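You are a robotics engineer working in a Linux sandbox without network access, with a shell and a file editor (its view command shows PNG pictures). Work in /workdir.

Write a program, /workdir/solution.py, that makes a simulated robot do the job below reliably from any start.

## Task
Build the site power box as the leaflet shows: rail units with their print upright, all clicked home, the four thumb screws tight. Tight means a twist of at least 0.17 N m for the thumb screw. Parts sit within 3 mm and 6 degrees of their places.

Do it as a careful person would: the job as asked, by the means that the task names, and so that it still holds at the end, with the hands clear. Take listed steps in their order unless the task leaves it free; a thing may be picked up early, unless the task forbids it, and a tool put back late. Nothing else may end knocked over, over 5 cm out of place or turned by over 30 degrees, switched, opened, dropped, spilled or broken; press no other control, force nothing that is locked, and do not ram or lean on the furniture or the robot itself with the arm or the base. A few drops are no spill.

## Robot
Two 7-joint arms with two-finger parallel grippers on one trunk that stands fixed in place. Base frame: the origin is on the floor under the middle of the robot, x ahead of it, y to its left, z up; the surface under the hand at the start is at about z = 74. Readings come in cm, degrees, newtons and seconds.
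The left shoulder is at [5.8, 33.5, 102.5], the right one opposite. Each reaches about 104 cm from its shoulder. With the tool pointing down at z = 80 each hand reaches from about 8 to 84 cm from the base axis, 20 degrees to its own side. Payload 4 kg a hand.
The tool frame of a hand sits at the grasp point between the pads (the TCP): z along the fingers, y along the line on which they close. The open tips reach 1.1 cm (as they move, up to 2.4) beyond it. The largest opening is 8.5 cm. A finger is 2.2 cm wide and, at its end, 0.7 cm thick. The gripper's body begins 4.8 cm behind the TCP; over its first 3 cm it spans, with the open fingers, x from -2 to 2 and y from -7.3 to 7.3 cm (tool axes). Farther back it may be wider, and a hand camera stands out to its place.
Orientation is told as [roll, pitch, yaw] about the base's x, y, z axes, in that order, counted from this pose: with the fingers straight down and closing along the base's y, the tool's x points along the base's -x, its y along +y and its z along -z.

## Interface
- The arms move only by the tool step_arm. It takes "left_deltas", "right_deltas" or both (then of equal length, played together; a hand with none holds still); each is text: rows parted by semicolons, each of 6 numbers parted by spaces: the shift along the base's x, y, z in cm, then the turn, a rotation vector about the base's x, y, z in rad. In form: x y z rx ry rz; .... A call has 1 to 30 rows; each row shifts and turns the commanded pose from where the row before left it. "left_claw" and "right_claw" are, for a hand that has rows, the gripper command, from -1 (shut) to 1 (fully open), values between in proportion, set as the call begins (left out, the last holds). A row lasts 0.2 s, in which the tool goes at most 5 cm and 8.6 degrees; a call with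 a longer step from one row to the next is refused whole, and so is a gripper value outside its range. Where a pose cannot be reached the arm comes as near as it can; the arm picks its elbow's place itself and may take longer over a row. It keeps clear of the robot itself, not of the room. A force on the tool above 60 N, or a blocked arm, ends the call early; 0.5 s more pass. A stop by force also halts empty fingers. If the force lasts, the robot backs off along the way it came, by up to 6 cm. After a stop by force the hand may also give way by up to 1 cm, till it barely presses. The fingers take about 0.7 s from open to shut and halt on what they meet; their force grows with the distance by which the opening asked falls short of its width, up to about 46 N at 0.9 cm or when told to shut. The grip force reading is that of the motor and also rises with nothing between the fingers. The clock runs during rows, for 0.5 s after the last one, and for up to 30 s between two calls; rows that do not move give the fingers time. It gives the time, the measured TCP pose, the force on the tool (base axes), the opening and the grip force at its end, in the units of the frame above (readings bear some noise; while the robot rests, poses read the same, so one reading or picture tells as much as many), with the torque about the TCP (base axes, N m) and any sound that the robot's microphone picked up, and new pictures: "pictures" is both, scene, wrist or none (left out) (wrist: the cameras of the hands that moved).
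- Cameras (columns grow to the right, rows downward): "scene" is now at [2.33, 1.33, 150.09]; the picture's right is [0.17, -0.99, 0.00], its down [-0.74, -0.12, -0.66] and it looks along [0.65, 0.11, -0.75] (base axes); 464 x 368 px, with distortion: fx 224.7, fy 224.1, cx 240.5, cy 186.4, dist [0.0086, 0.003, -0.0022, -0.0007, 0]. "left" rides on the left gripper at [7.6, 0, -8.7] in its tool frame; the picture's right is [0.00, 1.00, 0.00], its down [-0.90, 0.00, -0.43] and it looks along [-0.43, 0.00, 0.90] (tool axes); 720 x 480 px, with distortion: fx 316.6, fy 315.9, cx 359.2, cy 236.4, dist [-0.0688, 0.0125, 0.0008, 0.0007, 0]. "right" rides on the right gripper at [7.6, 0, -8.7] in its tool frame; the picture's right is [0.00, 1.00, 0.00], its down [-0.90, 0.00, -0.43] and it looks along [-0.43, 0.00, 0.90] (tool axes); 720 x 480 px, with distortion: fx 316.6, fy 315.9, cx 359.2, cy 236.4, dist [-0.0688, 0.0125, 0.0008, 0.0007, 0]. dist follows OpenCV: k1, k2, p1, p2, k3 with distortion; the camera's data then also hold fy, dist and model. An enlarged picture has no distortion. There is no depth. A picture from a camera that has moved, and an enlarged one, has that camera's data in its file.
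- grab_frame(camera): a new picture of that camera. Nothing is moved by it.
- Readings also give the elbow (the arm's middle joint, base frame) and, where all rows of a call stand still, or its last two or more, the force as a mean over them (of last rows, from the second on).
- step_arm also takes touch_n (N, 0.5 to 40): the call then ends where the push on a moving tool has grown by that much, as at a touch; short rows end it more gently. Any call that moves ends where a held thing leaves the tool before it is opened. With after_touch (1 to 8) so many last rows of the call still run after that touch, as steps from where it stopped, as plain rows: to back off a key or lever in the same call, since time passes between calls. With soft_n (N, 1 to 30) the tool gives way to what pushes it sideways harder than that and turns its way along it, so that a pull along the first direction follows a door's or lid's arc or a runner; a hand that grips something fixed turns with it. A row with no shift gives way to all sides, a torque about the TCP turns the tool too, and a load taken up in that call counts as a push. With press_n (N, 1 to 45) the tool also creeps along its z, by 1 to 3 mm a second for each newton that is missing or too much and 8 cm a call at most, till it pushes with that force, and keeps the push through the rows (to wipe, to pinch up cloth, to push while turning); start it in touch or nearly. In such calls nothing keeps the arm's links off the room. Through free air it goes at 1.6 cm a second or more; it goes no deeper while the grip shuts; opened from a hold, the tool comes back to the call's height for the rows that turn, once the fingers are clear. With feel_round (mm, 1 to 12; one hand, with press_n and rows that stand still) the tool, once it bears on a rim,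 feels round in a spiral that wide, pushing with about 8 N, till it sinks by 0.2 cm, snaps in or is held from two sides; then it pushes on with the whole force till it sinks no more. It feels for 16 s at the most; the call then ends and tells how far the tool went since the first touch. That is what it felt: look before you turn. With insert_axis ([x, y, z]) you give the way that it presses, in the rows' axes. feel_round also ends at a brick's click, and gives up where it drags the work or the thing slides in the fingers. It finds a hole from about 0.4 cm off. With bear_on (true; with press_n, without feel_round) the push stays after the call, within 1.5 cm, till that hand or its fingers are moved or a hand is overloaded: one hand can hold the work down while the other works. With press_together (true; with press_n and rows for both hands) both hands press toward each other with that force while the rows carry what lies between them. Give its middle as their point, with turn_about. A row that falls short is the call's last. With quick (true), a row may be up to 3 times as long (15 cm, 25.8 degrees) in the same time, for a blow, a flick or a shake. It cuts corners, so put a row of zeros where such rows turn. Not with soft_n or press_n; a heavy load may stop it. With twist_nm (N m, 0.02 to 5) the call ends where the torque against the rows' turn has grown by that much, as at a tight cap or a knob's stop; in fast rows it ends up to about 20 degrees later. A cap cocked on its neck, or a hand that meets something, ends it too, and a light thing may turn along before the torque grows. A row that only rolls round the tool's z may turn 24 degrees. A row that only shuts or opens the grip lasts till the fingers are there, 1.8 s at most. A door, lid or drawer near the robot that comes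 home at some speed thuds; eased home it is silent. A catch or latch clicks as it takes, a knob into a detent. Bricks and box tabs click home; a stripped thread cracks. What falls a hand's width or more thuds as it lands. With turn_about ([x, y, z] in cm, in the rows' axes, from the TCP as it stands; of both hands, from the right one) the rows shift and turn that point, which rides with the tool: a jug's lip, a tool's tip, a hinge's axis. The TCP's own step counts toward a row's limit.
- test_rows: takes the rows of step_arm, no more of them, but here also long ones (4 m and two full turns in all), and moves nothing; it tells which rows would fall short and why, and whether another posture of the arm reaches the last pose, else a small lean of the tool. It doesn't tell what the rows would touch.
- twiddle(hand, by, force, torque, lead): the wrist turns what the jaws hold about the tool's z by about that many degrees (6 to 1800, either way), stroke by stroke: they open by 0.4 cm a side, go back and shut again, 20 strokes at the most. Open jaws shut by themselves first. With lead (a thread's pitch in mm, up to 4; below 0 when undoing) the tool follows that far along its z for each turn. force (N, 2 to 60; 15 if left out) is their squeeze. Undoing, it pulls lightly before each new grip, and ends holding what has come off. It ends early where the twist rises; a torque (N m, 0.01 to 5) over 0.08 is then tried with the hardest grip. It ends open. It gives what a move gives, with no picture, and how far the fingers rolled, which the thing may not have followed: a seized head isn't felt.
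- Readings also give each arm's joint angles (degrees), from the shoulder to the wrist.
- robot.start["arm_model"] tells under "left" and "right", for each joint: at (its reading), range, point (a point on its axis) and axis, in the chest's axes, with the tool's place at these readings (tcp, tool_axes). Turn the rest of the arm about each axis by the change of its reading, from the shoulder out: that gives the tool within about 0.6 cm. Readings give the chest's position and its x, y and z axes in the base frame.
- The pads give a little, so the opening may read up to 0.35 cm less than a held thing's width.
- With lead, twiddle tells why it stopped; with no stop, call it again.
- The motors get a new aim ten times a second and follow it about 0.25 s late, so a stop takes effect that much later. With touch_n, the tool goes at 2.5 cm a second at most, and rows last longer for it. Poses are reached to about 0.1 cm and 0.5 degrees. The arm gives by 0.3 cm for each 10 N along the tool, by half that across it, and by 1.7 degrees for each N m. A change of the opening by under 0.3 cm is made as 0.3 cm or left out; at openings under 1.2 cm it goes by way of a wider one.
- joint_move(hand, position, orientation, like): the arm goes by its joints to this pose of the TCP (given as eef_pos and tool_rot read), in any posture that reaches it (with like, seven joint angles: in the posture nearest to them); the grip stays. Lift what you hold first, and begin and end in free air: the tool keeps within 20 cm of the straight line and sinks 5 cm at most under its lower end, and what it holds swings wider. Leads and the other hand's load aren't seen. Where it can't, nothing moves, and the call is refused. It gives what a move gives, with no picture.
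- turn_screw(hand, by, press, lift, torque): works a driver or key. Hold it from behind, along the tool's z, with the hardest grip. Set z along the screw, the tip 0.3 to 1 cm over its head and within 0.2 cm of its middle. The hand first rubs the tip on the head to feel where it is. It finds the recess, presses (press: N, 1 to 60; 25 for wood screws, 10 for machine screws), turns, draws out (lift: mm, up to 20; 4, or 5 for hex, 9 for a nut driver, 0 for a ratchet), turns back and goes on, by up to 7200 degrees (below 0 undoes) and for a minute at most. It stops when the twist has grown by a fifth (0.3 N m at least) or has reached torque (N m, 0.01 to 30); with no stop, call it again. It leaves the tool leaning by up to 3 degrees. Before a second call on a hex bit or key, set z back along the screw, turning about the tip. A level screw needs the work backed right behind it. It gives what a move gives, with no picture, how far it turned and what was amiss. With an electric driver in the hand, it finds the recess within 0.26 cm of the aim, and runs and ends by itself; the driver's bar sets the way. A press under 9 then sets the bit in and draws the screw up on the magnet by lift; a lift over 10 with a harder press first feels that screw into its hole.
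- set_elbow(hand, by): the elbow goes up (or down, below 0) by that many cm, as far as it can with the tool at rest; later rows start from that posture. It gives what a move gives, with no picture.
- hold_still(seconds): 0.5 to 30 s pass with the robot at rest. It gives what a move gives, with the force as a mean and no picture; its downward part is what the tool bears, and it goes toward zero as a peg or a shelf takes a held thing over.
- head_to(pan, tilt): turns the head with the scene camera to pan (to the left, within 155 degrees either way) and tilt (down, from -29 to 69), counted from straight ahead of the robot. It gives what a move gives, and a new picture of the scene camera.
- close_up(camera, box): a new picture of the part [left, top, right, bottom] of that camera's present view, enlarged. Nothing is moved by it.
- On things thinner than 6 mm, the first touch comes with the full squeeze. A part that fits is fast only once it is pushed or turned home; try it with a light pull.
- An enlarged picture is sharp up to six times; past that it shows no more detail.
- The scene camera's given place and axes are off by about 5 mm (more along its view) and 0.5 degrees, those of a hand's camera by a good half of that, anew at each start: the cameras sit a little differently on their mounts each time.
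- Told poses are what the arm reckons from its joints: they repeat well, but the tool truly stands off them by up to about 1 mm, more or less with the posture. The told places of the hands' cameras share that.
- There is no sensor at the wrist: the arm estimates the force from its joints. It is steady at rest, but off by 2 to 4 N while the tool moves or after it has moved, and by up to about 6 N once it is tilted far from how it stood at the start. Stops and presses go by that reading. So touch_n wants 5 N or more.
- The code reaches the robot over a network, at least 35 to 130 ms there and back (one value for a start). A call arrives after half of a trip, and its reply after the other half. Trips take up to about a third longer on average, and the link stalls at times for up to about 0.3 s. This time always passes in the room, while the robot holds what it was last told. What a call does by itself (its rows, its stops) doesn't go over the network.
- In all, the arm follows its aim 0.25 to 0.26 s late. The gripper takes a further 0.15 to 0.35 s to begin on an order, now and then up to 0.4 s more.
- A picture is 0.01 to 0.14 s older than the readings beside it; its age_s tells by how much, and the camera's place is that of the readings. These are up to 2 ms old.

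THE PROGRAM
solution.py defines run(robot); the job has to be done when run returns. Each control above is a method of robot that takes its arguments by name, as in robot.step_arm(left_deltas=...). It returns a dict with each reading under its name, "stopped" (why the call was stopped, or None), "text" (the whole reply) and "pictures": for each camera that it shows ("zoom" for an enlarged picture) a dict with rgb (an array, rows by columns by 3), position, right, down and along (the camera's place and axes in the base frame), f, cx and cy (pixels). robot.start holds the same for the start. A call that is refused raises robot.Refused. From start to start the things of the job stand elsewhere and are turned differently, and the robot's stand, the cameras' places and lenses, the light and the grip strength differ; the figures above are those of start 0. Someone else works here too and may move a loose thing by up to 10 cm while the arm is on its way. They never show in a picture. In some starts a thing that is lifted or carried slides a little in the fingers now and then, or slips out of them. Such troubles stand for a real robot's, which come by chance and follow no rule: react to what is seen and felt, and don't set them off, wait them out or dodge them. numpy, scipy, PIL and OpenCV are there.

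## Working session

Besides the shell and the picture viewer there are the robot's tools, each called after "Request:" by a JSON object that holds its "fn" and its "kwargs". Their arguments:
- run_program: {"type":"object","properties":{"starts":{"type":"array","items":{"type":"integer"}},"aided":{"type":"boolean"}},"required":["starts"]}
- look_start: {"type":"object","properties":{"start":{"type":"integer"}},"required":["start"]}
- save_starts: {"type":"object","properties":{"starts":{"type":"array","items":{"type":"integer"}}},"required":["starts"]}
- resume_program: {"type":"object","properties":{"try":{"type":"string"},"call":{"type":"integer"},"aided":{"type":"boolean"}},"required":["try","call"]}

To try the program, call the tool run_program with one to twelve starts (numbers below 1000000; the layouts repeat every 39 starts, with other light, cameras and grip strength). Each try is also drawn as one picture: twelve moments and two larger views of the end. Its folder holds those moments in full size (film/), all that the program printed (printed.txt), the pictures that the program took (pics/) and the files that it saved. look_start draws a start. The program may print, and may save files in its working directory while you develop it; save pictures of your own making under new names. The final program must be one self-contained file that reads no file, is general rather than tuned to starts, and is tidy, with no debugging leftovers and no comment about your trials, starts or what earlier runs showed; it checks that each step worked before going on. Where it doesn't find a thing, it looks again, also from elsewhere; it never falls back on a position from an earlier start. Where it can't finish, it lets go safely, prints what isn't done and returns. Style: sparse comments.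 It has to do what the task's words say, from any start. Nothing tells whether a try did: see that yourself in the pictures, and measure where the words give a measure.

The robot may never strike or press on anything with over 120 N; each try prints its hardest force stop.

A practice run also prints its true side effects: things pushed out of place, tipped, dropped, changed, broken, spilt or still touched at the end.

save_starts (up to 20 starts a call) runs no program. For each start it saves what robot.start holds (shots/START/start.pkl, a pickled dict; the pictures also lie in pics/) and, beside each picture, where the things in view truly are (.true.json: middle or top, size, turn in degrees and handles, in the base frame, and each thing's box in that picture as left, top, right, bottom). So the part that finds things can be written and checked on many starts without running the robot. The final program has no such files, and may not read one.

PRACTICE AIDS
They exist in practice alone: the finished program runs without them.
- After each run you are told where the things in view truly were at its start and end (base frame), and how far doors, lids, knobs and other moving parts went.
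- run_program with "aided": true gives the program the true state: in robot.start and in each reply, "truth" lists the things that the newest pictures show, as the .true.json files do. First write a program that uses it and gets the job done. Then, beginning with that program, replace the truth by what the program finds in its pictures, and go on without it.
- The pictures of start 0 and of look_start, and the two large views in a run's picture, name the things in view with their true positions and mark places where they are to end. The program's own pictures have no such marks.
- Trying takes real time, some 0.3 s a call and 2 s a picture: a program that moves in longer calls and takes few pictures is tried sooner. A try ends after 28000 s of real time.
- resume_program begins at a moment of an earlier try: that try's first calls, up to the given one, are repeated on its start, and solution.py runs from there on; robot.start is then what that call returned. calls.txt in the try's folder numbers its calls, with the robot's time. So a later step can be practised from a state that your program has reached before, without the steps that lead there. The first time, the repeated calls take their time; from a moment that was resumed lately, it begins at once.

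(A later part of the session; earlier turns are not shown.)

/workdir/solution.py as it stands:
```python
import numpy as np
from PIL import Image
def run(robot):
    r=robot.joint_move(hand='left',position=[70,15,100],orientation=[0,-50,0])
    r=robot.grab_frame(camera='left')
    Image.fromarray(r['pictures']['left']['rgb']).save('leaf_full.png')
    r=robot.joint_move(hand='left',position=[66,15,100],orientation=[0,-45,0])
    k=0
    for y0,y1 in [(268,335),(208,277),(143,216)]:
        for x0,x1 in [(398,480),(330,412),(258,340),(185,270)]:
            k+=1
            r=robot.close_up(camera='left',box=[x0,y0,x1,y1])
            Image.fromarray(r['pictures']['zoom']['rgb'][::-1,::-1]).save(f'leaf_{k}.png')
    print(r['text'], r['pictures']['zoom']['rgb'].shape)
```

View /workdir/my/leaf0.png

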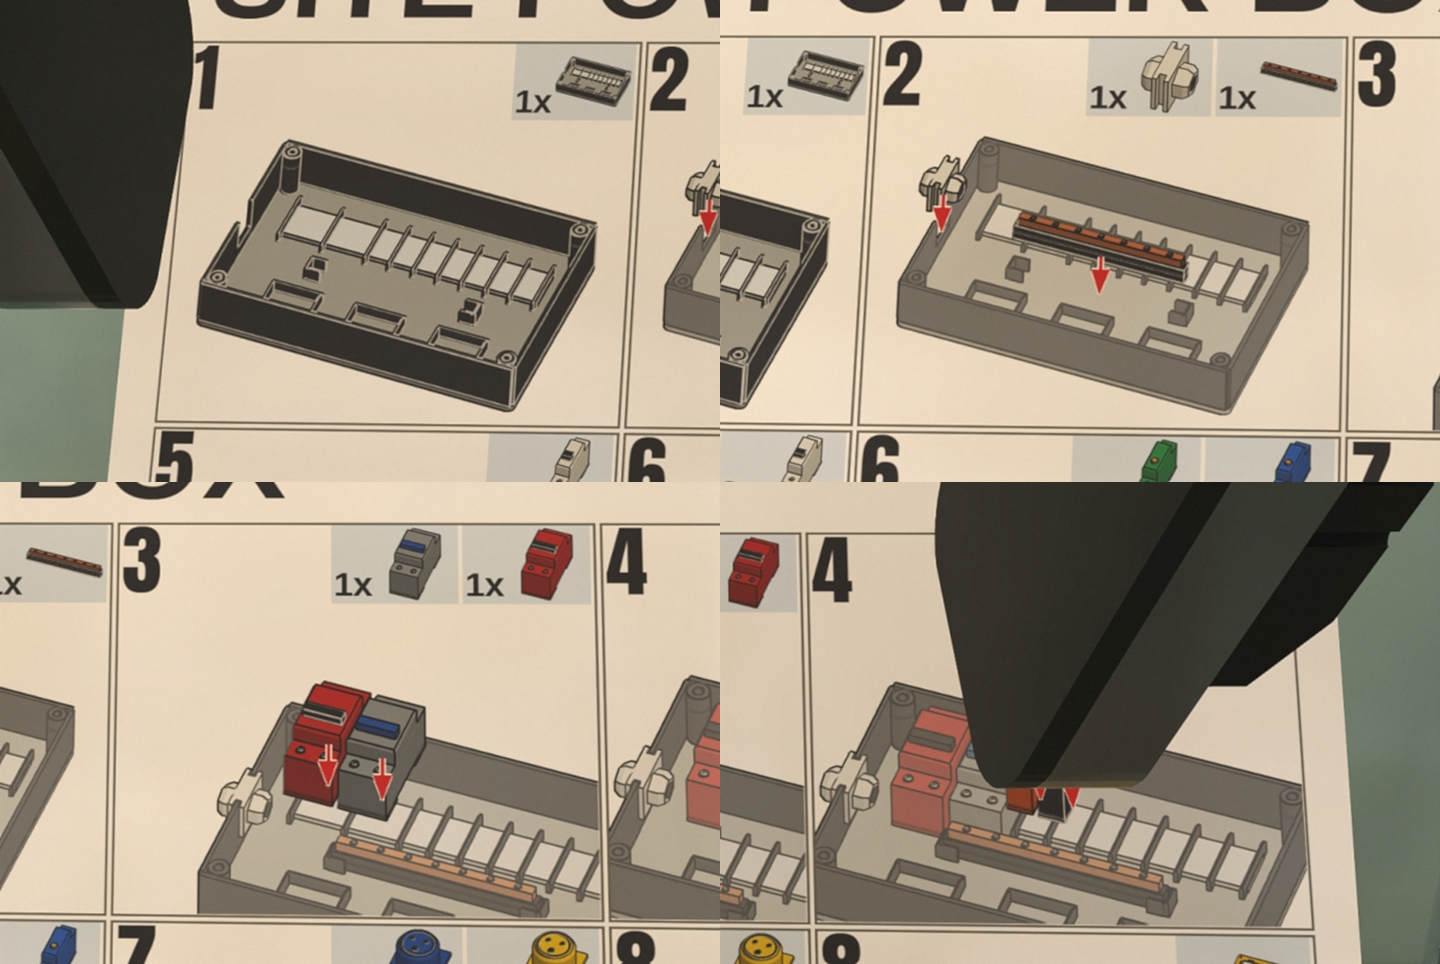

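View /workdir/my/leaf1.png

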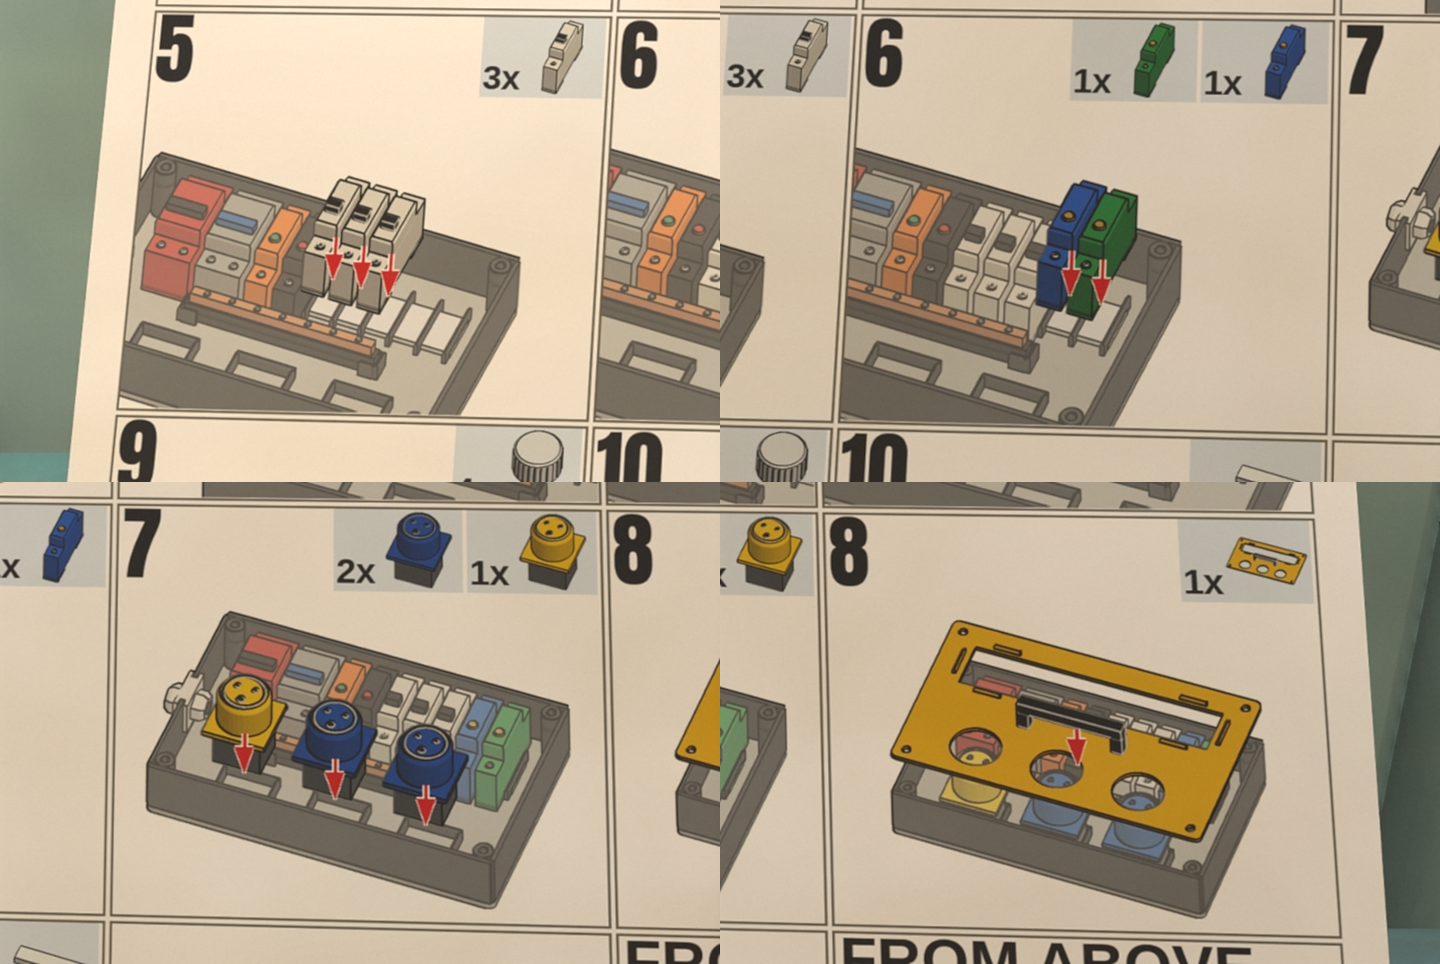

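View /workdir/my/leaf2.png

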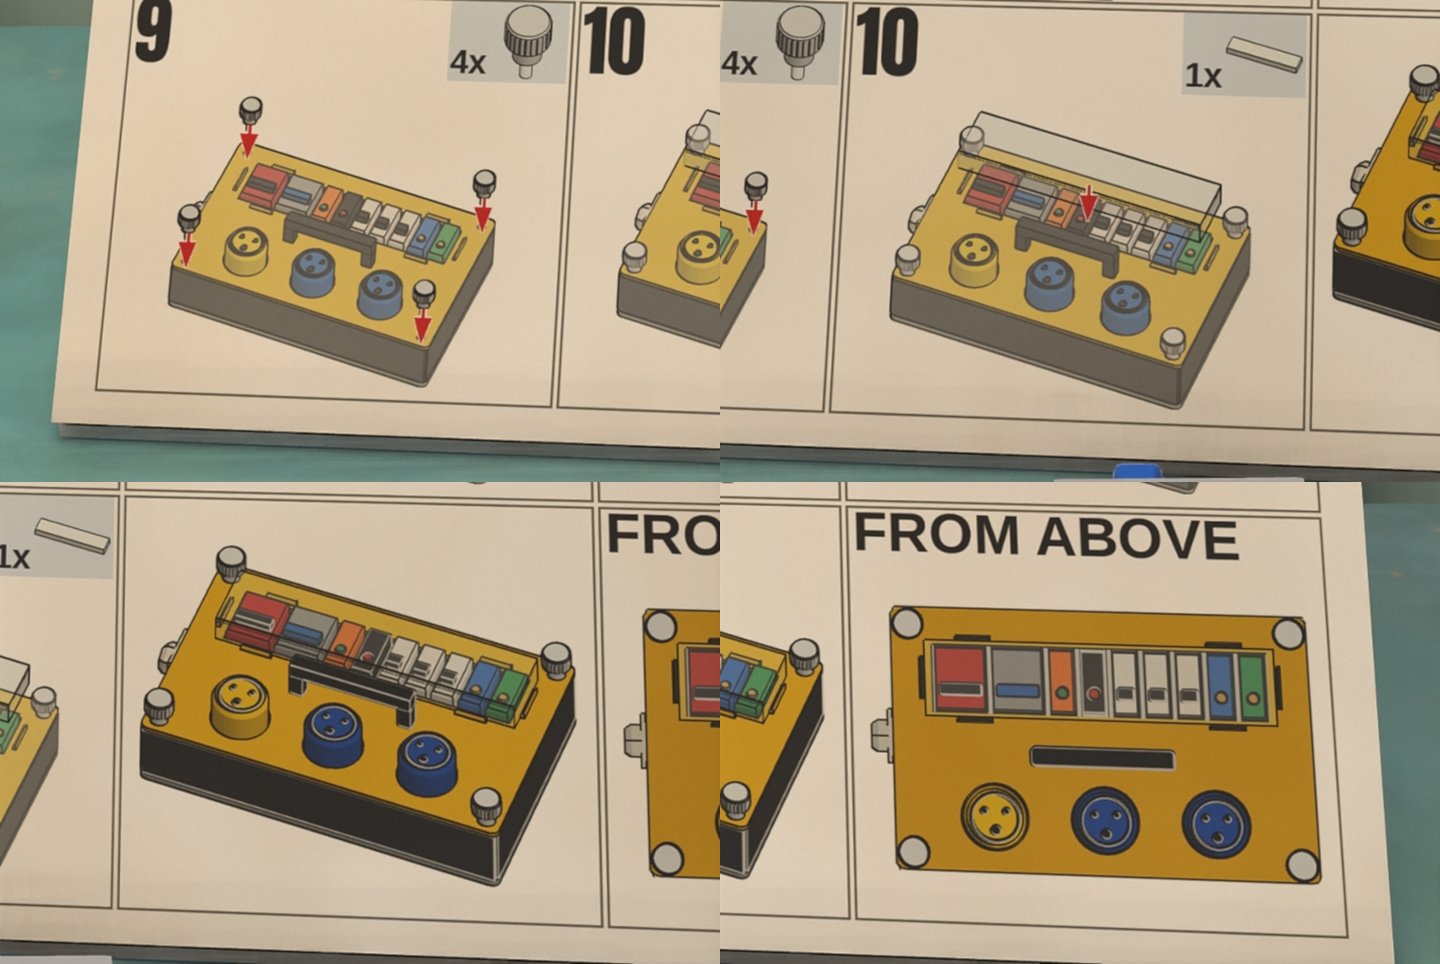

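```bash
cd /workdir && python3 - <<'E'
from PIL import Image, ImageDraw
for n in range(4):
    im=Image.new('RGB',(464*4,368*3))
    for i in range(12):
        s=n*12+i
        if s>38: break
        a=Image.open(f'shots/{s}/pics/000_scene.png').convert('RGB')
        ImageDraw.Draw(a).text((5,5),str(s),fill=(255,0,0))
        im.paste(a,((i%4)*464,(i//4)*368))
    im.save(f'my/scenes{n}.png')
E
```

```text
(no output)
```

View /workdir/my/scenes0.png

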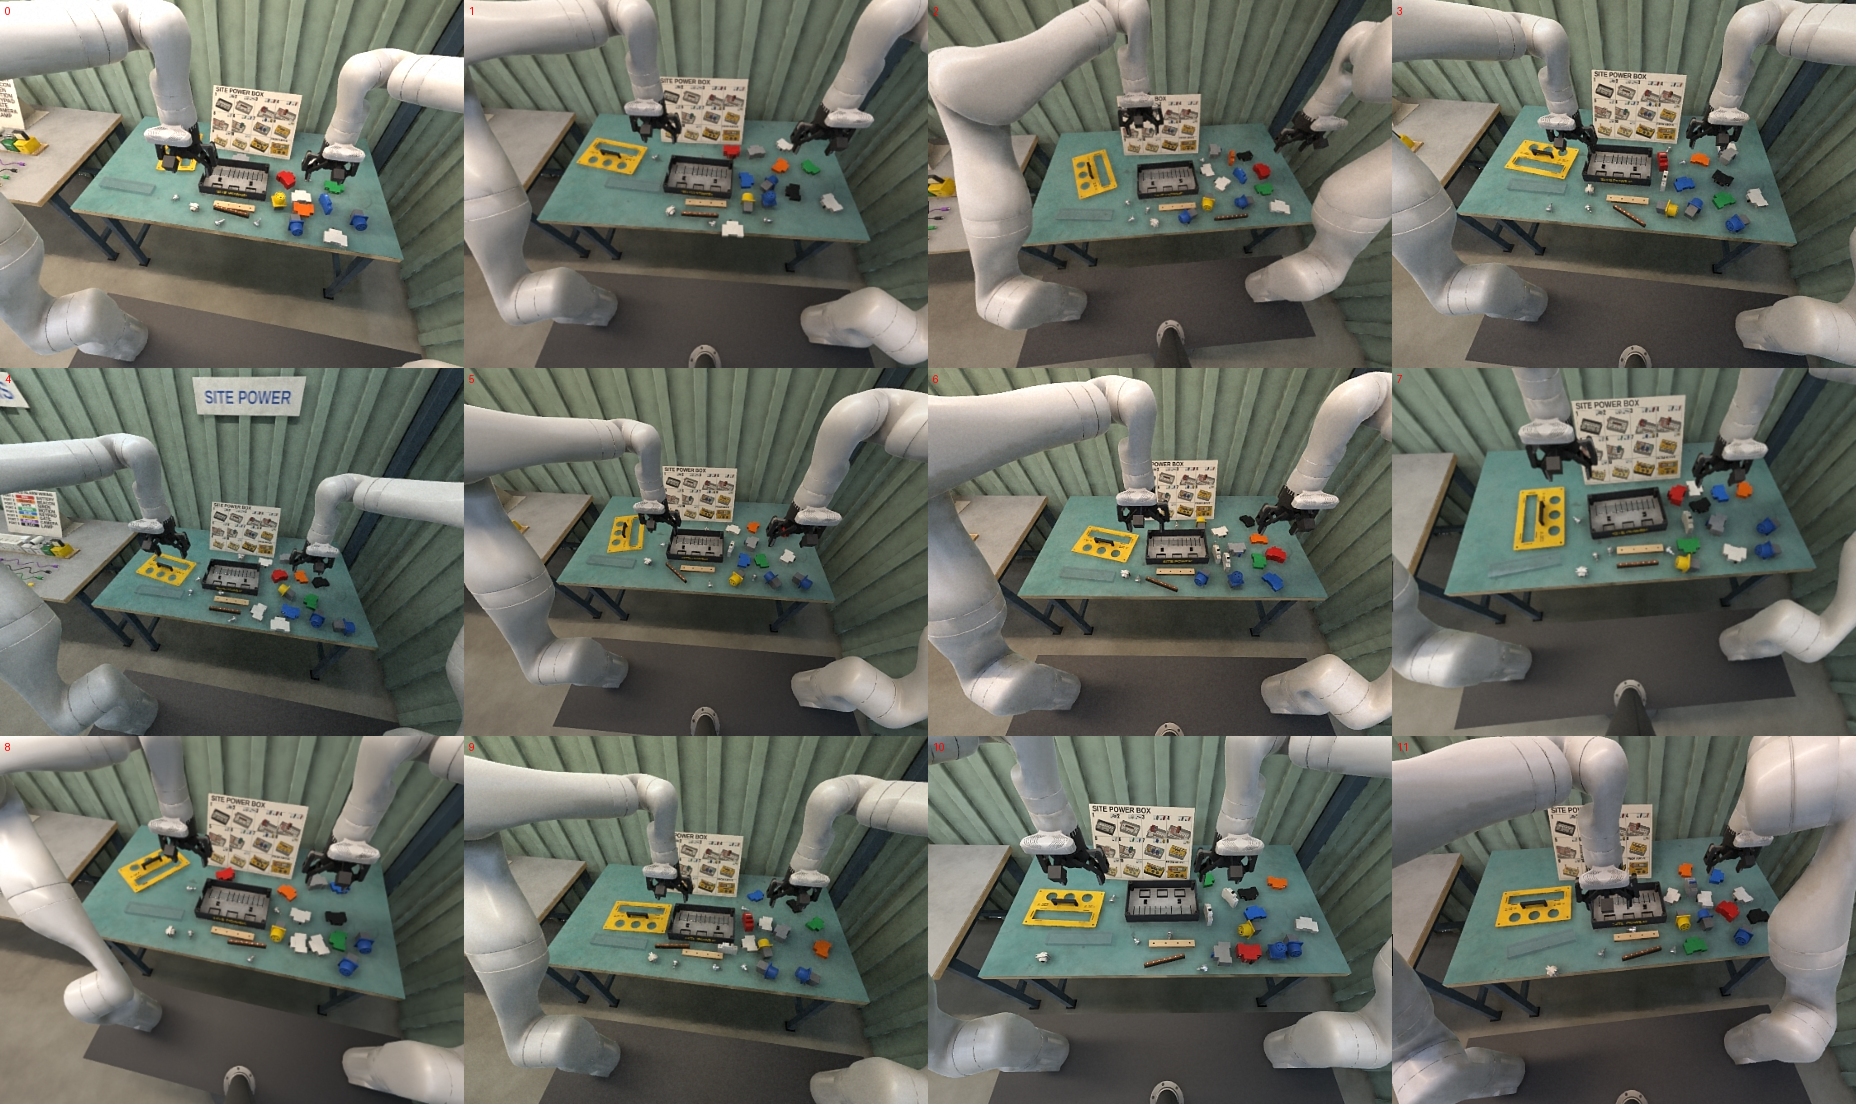

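View /workdir/my/scenes1.png

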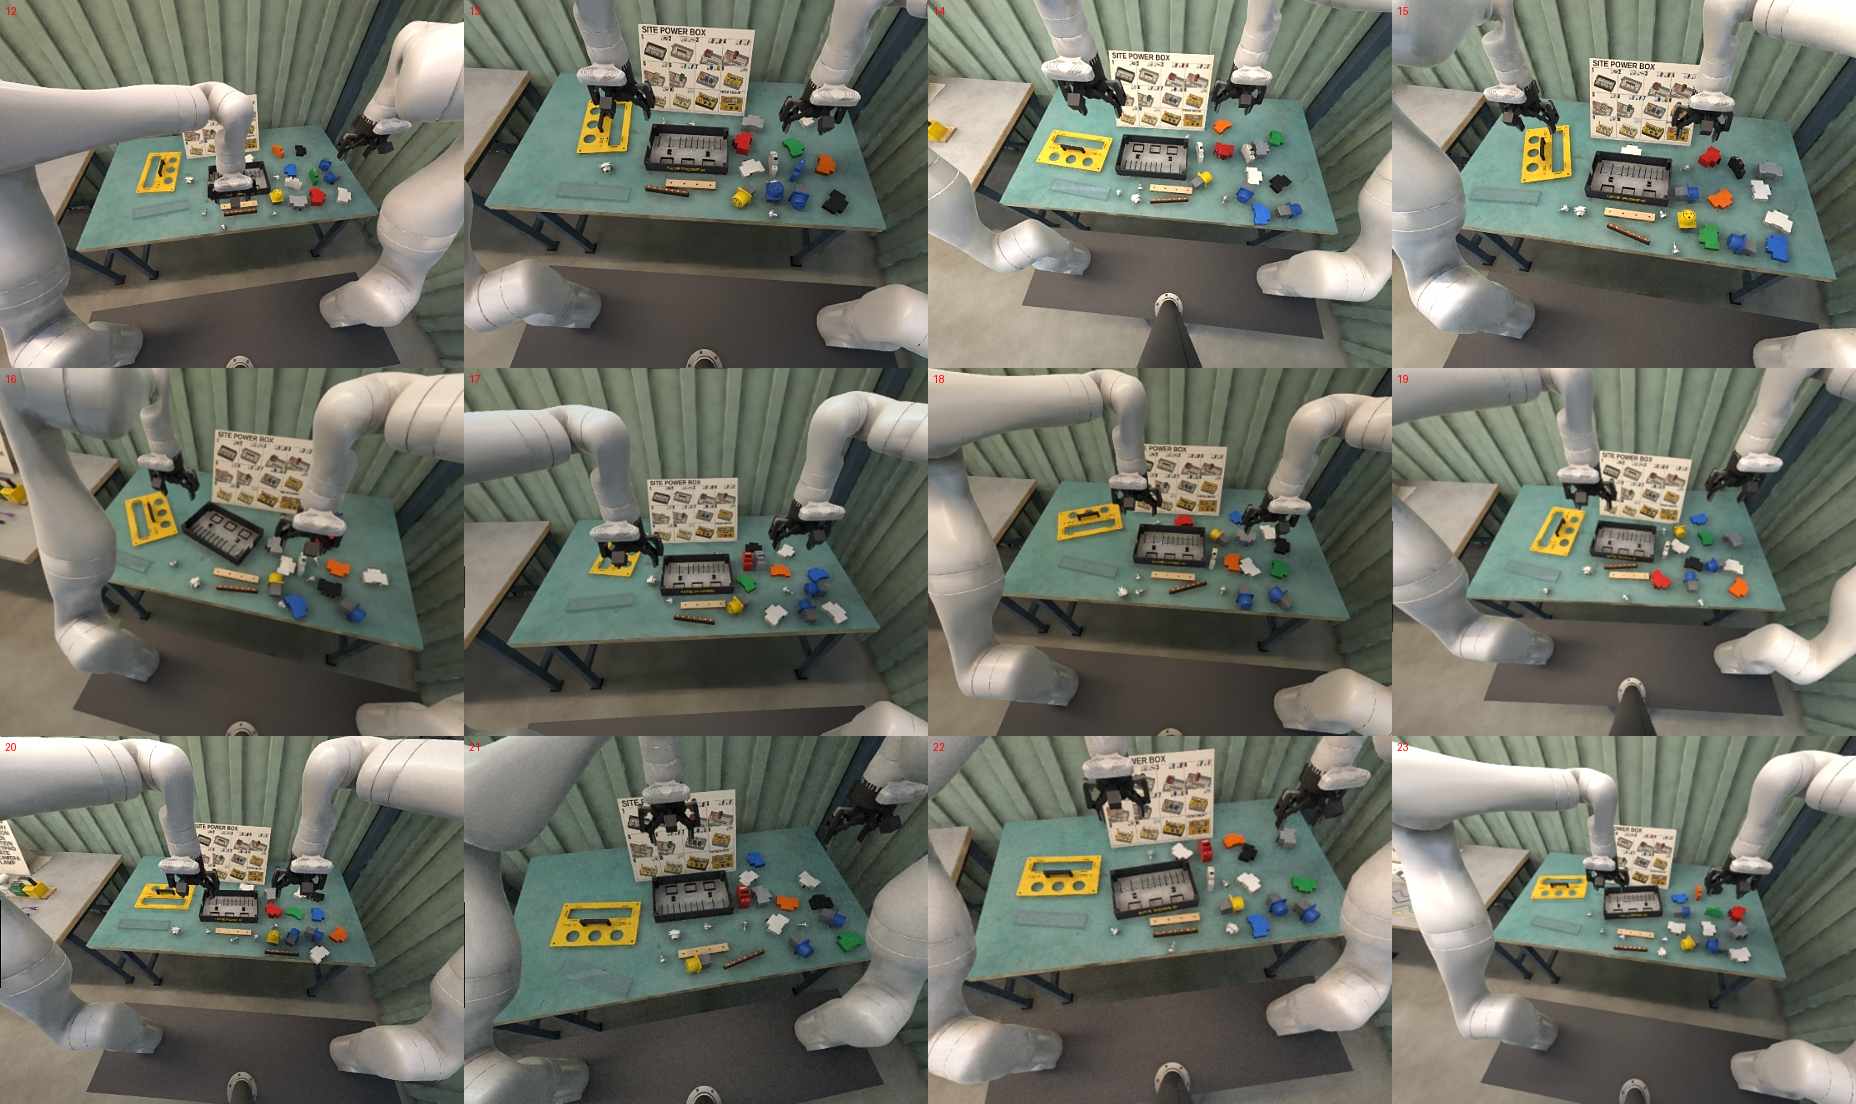

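View /workdir/my/scenes2.png

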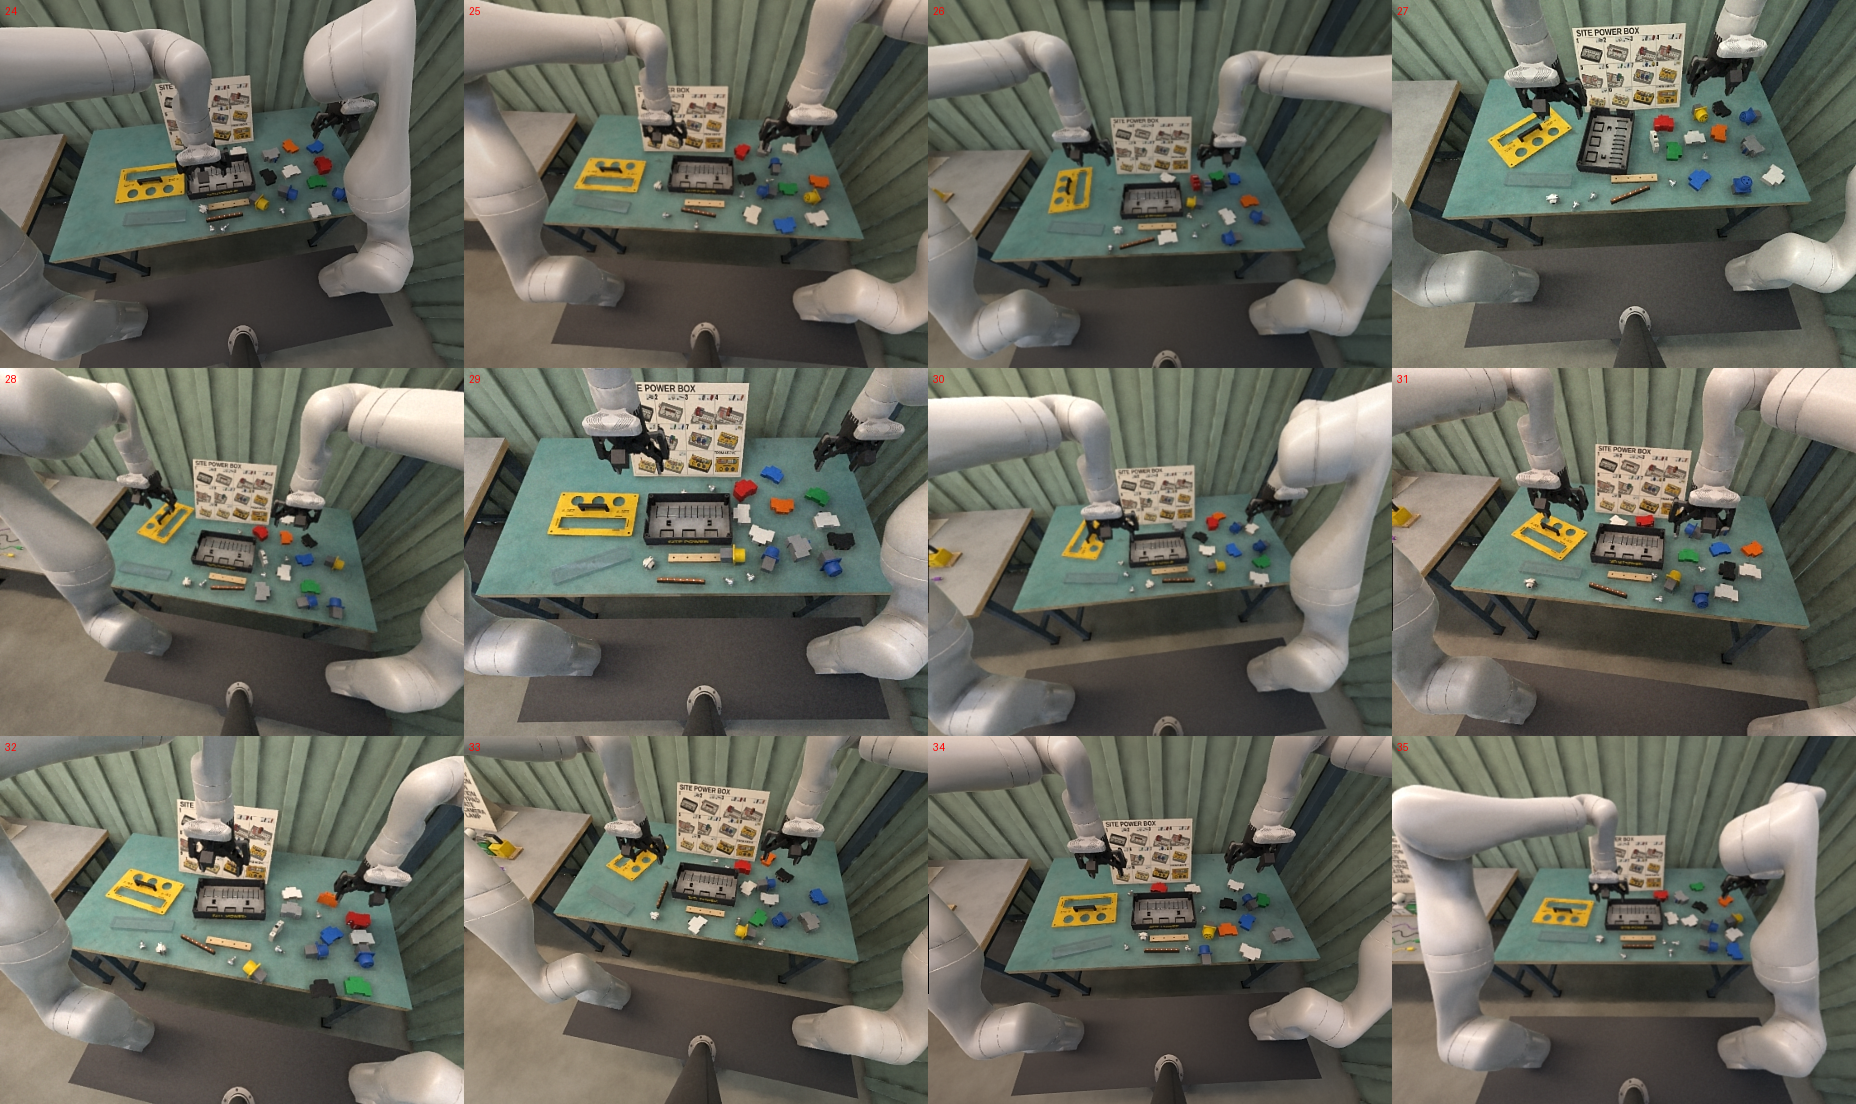

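```bash
cd /workdir
cat > my/lib0.py <<'E'
import numpy as np, pickle
from scipy.spatial.transform import Rotation as Rot
from PIL import Image
R0=np.diag([-1.,1,-1])
CAMP=np.array([7.6,0,-8.7]); 
_a=np.arctan2(0.4305,0.9026)
CAMR=np.array([[0,1,0],[-np.cos(_a),0,-np.sin(_a)],[-np.sin(_a),0,np.cos(_a)]]).T
def rpy2R(rpy): return Rot.from_euler('xyz',rpy,degrees=True).as_matrix()@R0
def R2rpy(R): return Rot.from_matrix(R@R0.T).as_euler('xyz',degrees=True)
def Rz(a): return Rot.from_euler('z',a,degrees=True).as_matrix()
def Ry(a): return Rot.from_euler('y',a,degrees=True).as_matrix()
def Rx(a): return Rot.from_euler('x',a,degrees=True).as_matrix()
class B:
    def __init__(s,robot): s.r=robot; s.st=dict(robot.start); s.log=[]
    def pose(s,h): return np.array(s.st[h+'_eef_pos'],float), rpy2R(s.st[h+'_tool_rot'])
    def upd(s,r):
        s.st.update({k:v for k,v in r.items()}); return r
    def goto(s,h,p,R,step=3.5,astep=7.5,**kw):
        p0,Ra=s.pose(h); d=np.array(p,float)-p0; w=Rot.from_matrix(R@Ra.T).as_rotvec()
        n=int(max(1,np.ceil(np.linalg.norm(d)/step),np.ceil(np.degrees(np.linalg.norm(w))/astep)))
        row=' '.join('%.5f'%v for v in np.r_[d/n,w/n])
        while n>0:
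            k=min(n,30); n-=k
            r=s.upd(s.r.step_arm(**{h+'_deltas':';'.join([row]*k)},**kw))
            if r['stopped']: print('stopped',r['stopped']); break
        return r
    def jm(s,h,p,R,**kw):
        return s.upd(s.r.joint_move(hand=h,position=[float(v) for v in p],orientation=[float(v) for v in R2rpy(R)],**kw))
    def campose(s,target,dist,yaw,lean):
        """tool pose whose camera looks at target; lean = view angle from the vertical"""
        R=Rz(yaw)@Ry(np.degrees(_a)-lean)@R0
        c=np.array(target,float)-dist*(R@CAMR[:,2])
        return c-R@CAMP,R
    def zoom(s,h,name,size,centre=(359,236)):
        b=[centre[0]-size*.75,centre[1]-size*.5,centre[0]+size*.75,centre[1]+size*.5]
        r=s.r.close_up(camera=h,box=[int(v) for v in b]); z=r['pictures']['zoom']
        s.save(name,z,h,r); return z
    def grab(s,h,name):
        r=s.r.grab_frame(camera=h); z=r['pictures'][h]; s.save(name,z,h,r); return z
    def save(s,name,z,h,r):
        Image.fromarray(z['rgb']).save(name+'.png')
        d={k:v for k,v in z.items() if k!='rgb'}
        d['tool']=s.pose(h) if h!='scene' else None; d['truth']=r.get('truth')
        pickle.dump(d,open(name+'.pkl','wb'))
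E
cat > my/t1.py <<'E'
def run(robot):
    b=B(robot)
    import time
    def view(h,name,t,dist,yaw,lean,size):
        p,R=b.campose(t,dist,yaw,lean)
        try: b.jm(h,p,R)
        except robot.Refused as e: print(name,'refused',e); return
        b.zoom(h,name,size)
    view('right','mcb_top',[48.6,-26.8,75.8],22,0,0,120)
    view('right','surge_top',[58.8,-15.2,75.8],22,0,0,120)
    view('right','out_top',[50.2,-11.9,77],22,0,0,140)
    view('right','yel_top',[59.1,-4.9,81],22,0,0,110)
    view('right','neu_top',[62.3,-23.8,79],22,0,0,120)
    view('right','red_top',[74.4,-8.1,77.6],22,0,0,150)
    view('right','mcb_front',[48.6,-26.8,75],22,180,50,120)
    view('right','mcb_back',[48.6,-26.8,75],22,0,50,120)
    view('right','yel_side',[59.1,-4.9,78],24,45,55,140)
    b.jm('right',[45,-35,105],R0)
    view('left','gland_top',[52,28.7,76],20,0,0,90)
    view('left','gland_side',[52,28.7,76],20,0,55,90)
    view('left','gland_side2',[52,28.7,76],20,-90,55,90)
    view('left','bus_side',[52.7,13.7,75.4],22,0,55,180)
    view('left','bus_top',[54,13.7,75.4],22,0,0,200)
    view('left','case_top',[70,15,75],35,0,0,210)
    view('left','case_side',[70,15,75],33,-60,40,240)
    view('left','win_side',[57,50,75],28,0,45,220)
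    view('left','cover_side',[86.4,46.8,75],38,0,45,220)
E
cat my/lib0.py my/t1.py > solution.py
```

```text
(no output)
```

Request:
{"fn": "run_program", "kwargs": {"starts": [0], "aided": true}}

```text
start 0: the program ran to its end; ended at 71 s after 33 calls; force stops 0; side effects: none; picture: runs/005_start0/film.png
truly, at the start (base frame, cm): power box case middle [70.0, 15.0, 76.7], turned -90.0 degrees; copper busbar middle [52.7, 13.7, 75.4], turned 83.0 degrees; cable gland middle [52.0, 28.7, 75.7], turned 169.0 degrees; power box cover middle [86.4, 46.8, 76.2], turned -172.0 degrees; main switch middle [74.4, -8.1, 75.8], turned -46.0 degrees; earth leakage trip middle [83.4, 14.9, 75.8], turned 1.0 degrees; surge arrester middle [58.8, -15.2, 74.9], turned -180.0 degrees; supply lamp middle [87.0, -31.3, 74.9], turned -43.0 degrees; circuit breaker middle [66.1, -14.2, 74.9], turned 6.0 degrees; circuit breaker middle [48.6, -26.8, 74.9], turned -5.0 degrees; circuit breaker middle [88.4, -20.2, 74.9], turned -143.0 degrees; neutral block middle [62.3, -23.8, 77.0], turned -72.0 degrees; earth block middle [73.4, -28.8, 74.9], turned 176.0 degrees; yellow site outlet middle [59.1, -4.9, 77.9], turned -75.0 degrees; blue site outlet middle [50.2, -11.9, 76.6], turned 9.0 degrees; blue site outlet middle [56.6, -35.8, 76.6], turned 2.0 degrees
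truly, at the end (base frame, cm): power box case middle [70.0, 15.0, 76.7], turned -90.0 degrees; copper busbar middle [52.7, 13.7, 75.4], turned 83.0 degrees; cable gland middle [52.0, 28.7, 75.7], turned 169.0 degrees; power box cover middle [86.4, 46.8, 76.2], turned -172.0 degrees; main switch middle [74.4, -8.1, 75.8], turned -46.0 degrees; earth leakage trip middle [83.4, 14.9, 75.8], turned 1.0 degrees; surge arrester middle [58.8, -15.2, 74.9], turned -180.0 degrees; supply lamp middle [87.0, -31.3, 74.9], turned -43.0 degrees; circuit breaker middle [66.1, -14.2, 74.9], turned 6.0 degrees; circuit breaker middle [48.6, -26.8, 74.9], turned -5.0 degrees; circuit breaker middle [88.4, -20.2, 74.9], turned -143.0 degrees; neutral block middle [62.3, -23.8, 77.0], turned -72.0 degrees; earth block middle [73.4, -28.8, 74.9], turned 176.0 degrees; yellow site outlet middle [59.1, -4.9, 77.9], turned -75.0 degrees; blue site outlet middle [50.2, -11.9, 76.6], turned 9.0 degrees; blue site outlet middle [56.6, -35.8, 76.6], turned 2.0 degrees
yel_top refused it found no way there; nothing moved
neu_top refused it found no way there; nothing moved
red_top refused it found no way there; nothing moved
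case_top refused it found no way there; nothing moved
```

```bash
cd /workdir && cat > my/mont.py <<'E'
import sys
from PIL import Image, ImageDraw
# usage: mont.py out cols scale files...
out,cols,sc=sys.argv[1],int(sys.argv[2]),float(sys.argv[3]); fs=sys.argv[4:]
ims=[Image.open(f).convert('RGB') for f in fs]
w=int(max(i.width for i in ims)*sc); h=int(max(i.height for i in ims)*sc)
M=Image.new('RGB',(w*cols,h*((len(ims)+cols-1)//cols)))
for k,(i,f) in enumerate(zip(ims,fs)):
    i=i.resize((int(i.width*sc),int(i.height*sc)),Image.LANCZOS); ImageDraw.Draw(i).text((3,3),f.split('/')[-1][:-4],fill=(255,0,255))
    M.paste(i,((k%cols)*w,(k//cols)*h))
M.save(out)
E
cd runs/005_start0; python3 ../../my/mont.py ../../my/m.png 2 1 mcb_top.png surge_top.png out_top.png mcb_front.png mcb_back.png yel_side.png; python3 ../../my/mont.py ../../my/m2.png 2 1 gland_top.png gland_side.png gland_side2.png bus_side.png bus_top.png case_side.png win_side.png cover_side.png
```

```text
(no output)
```

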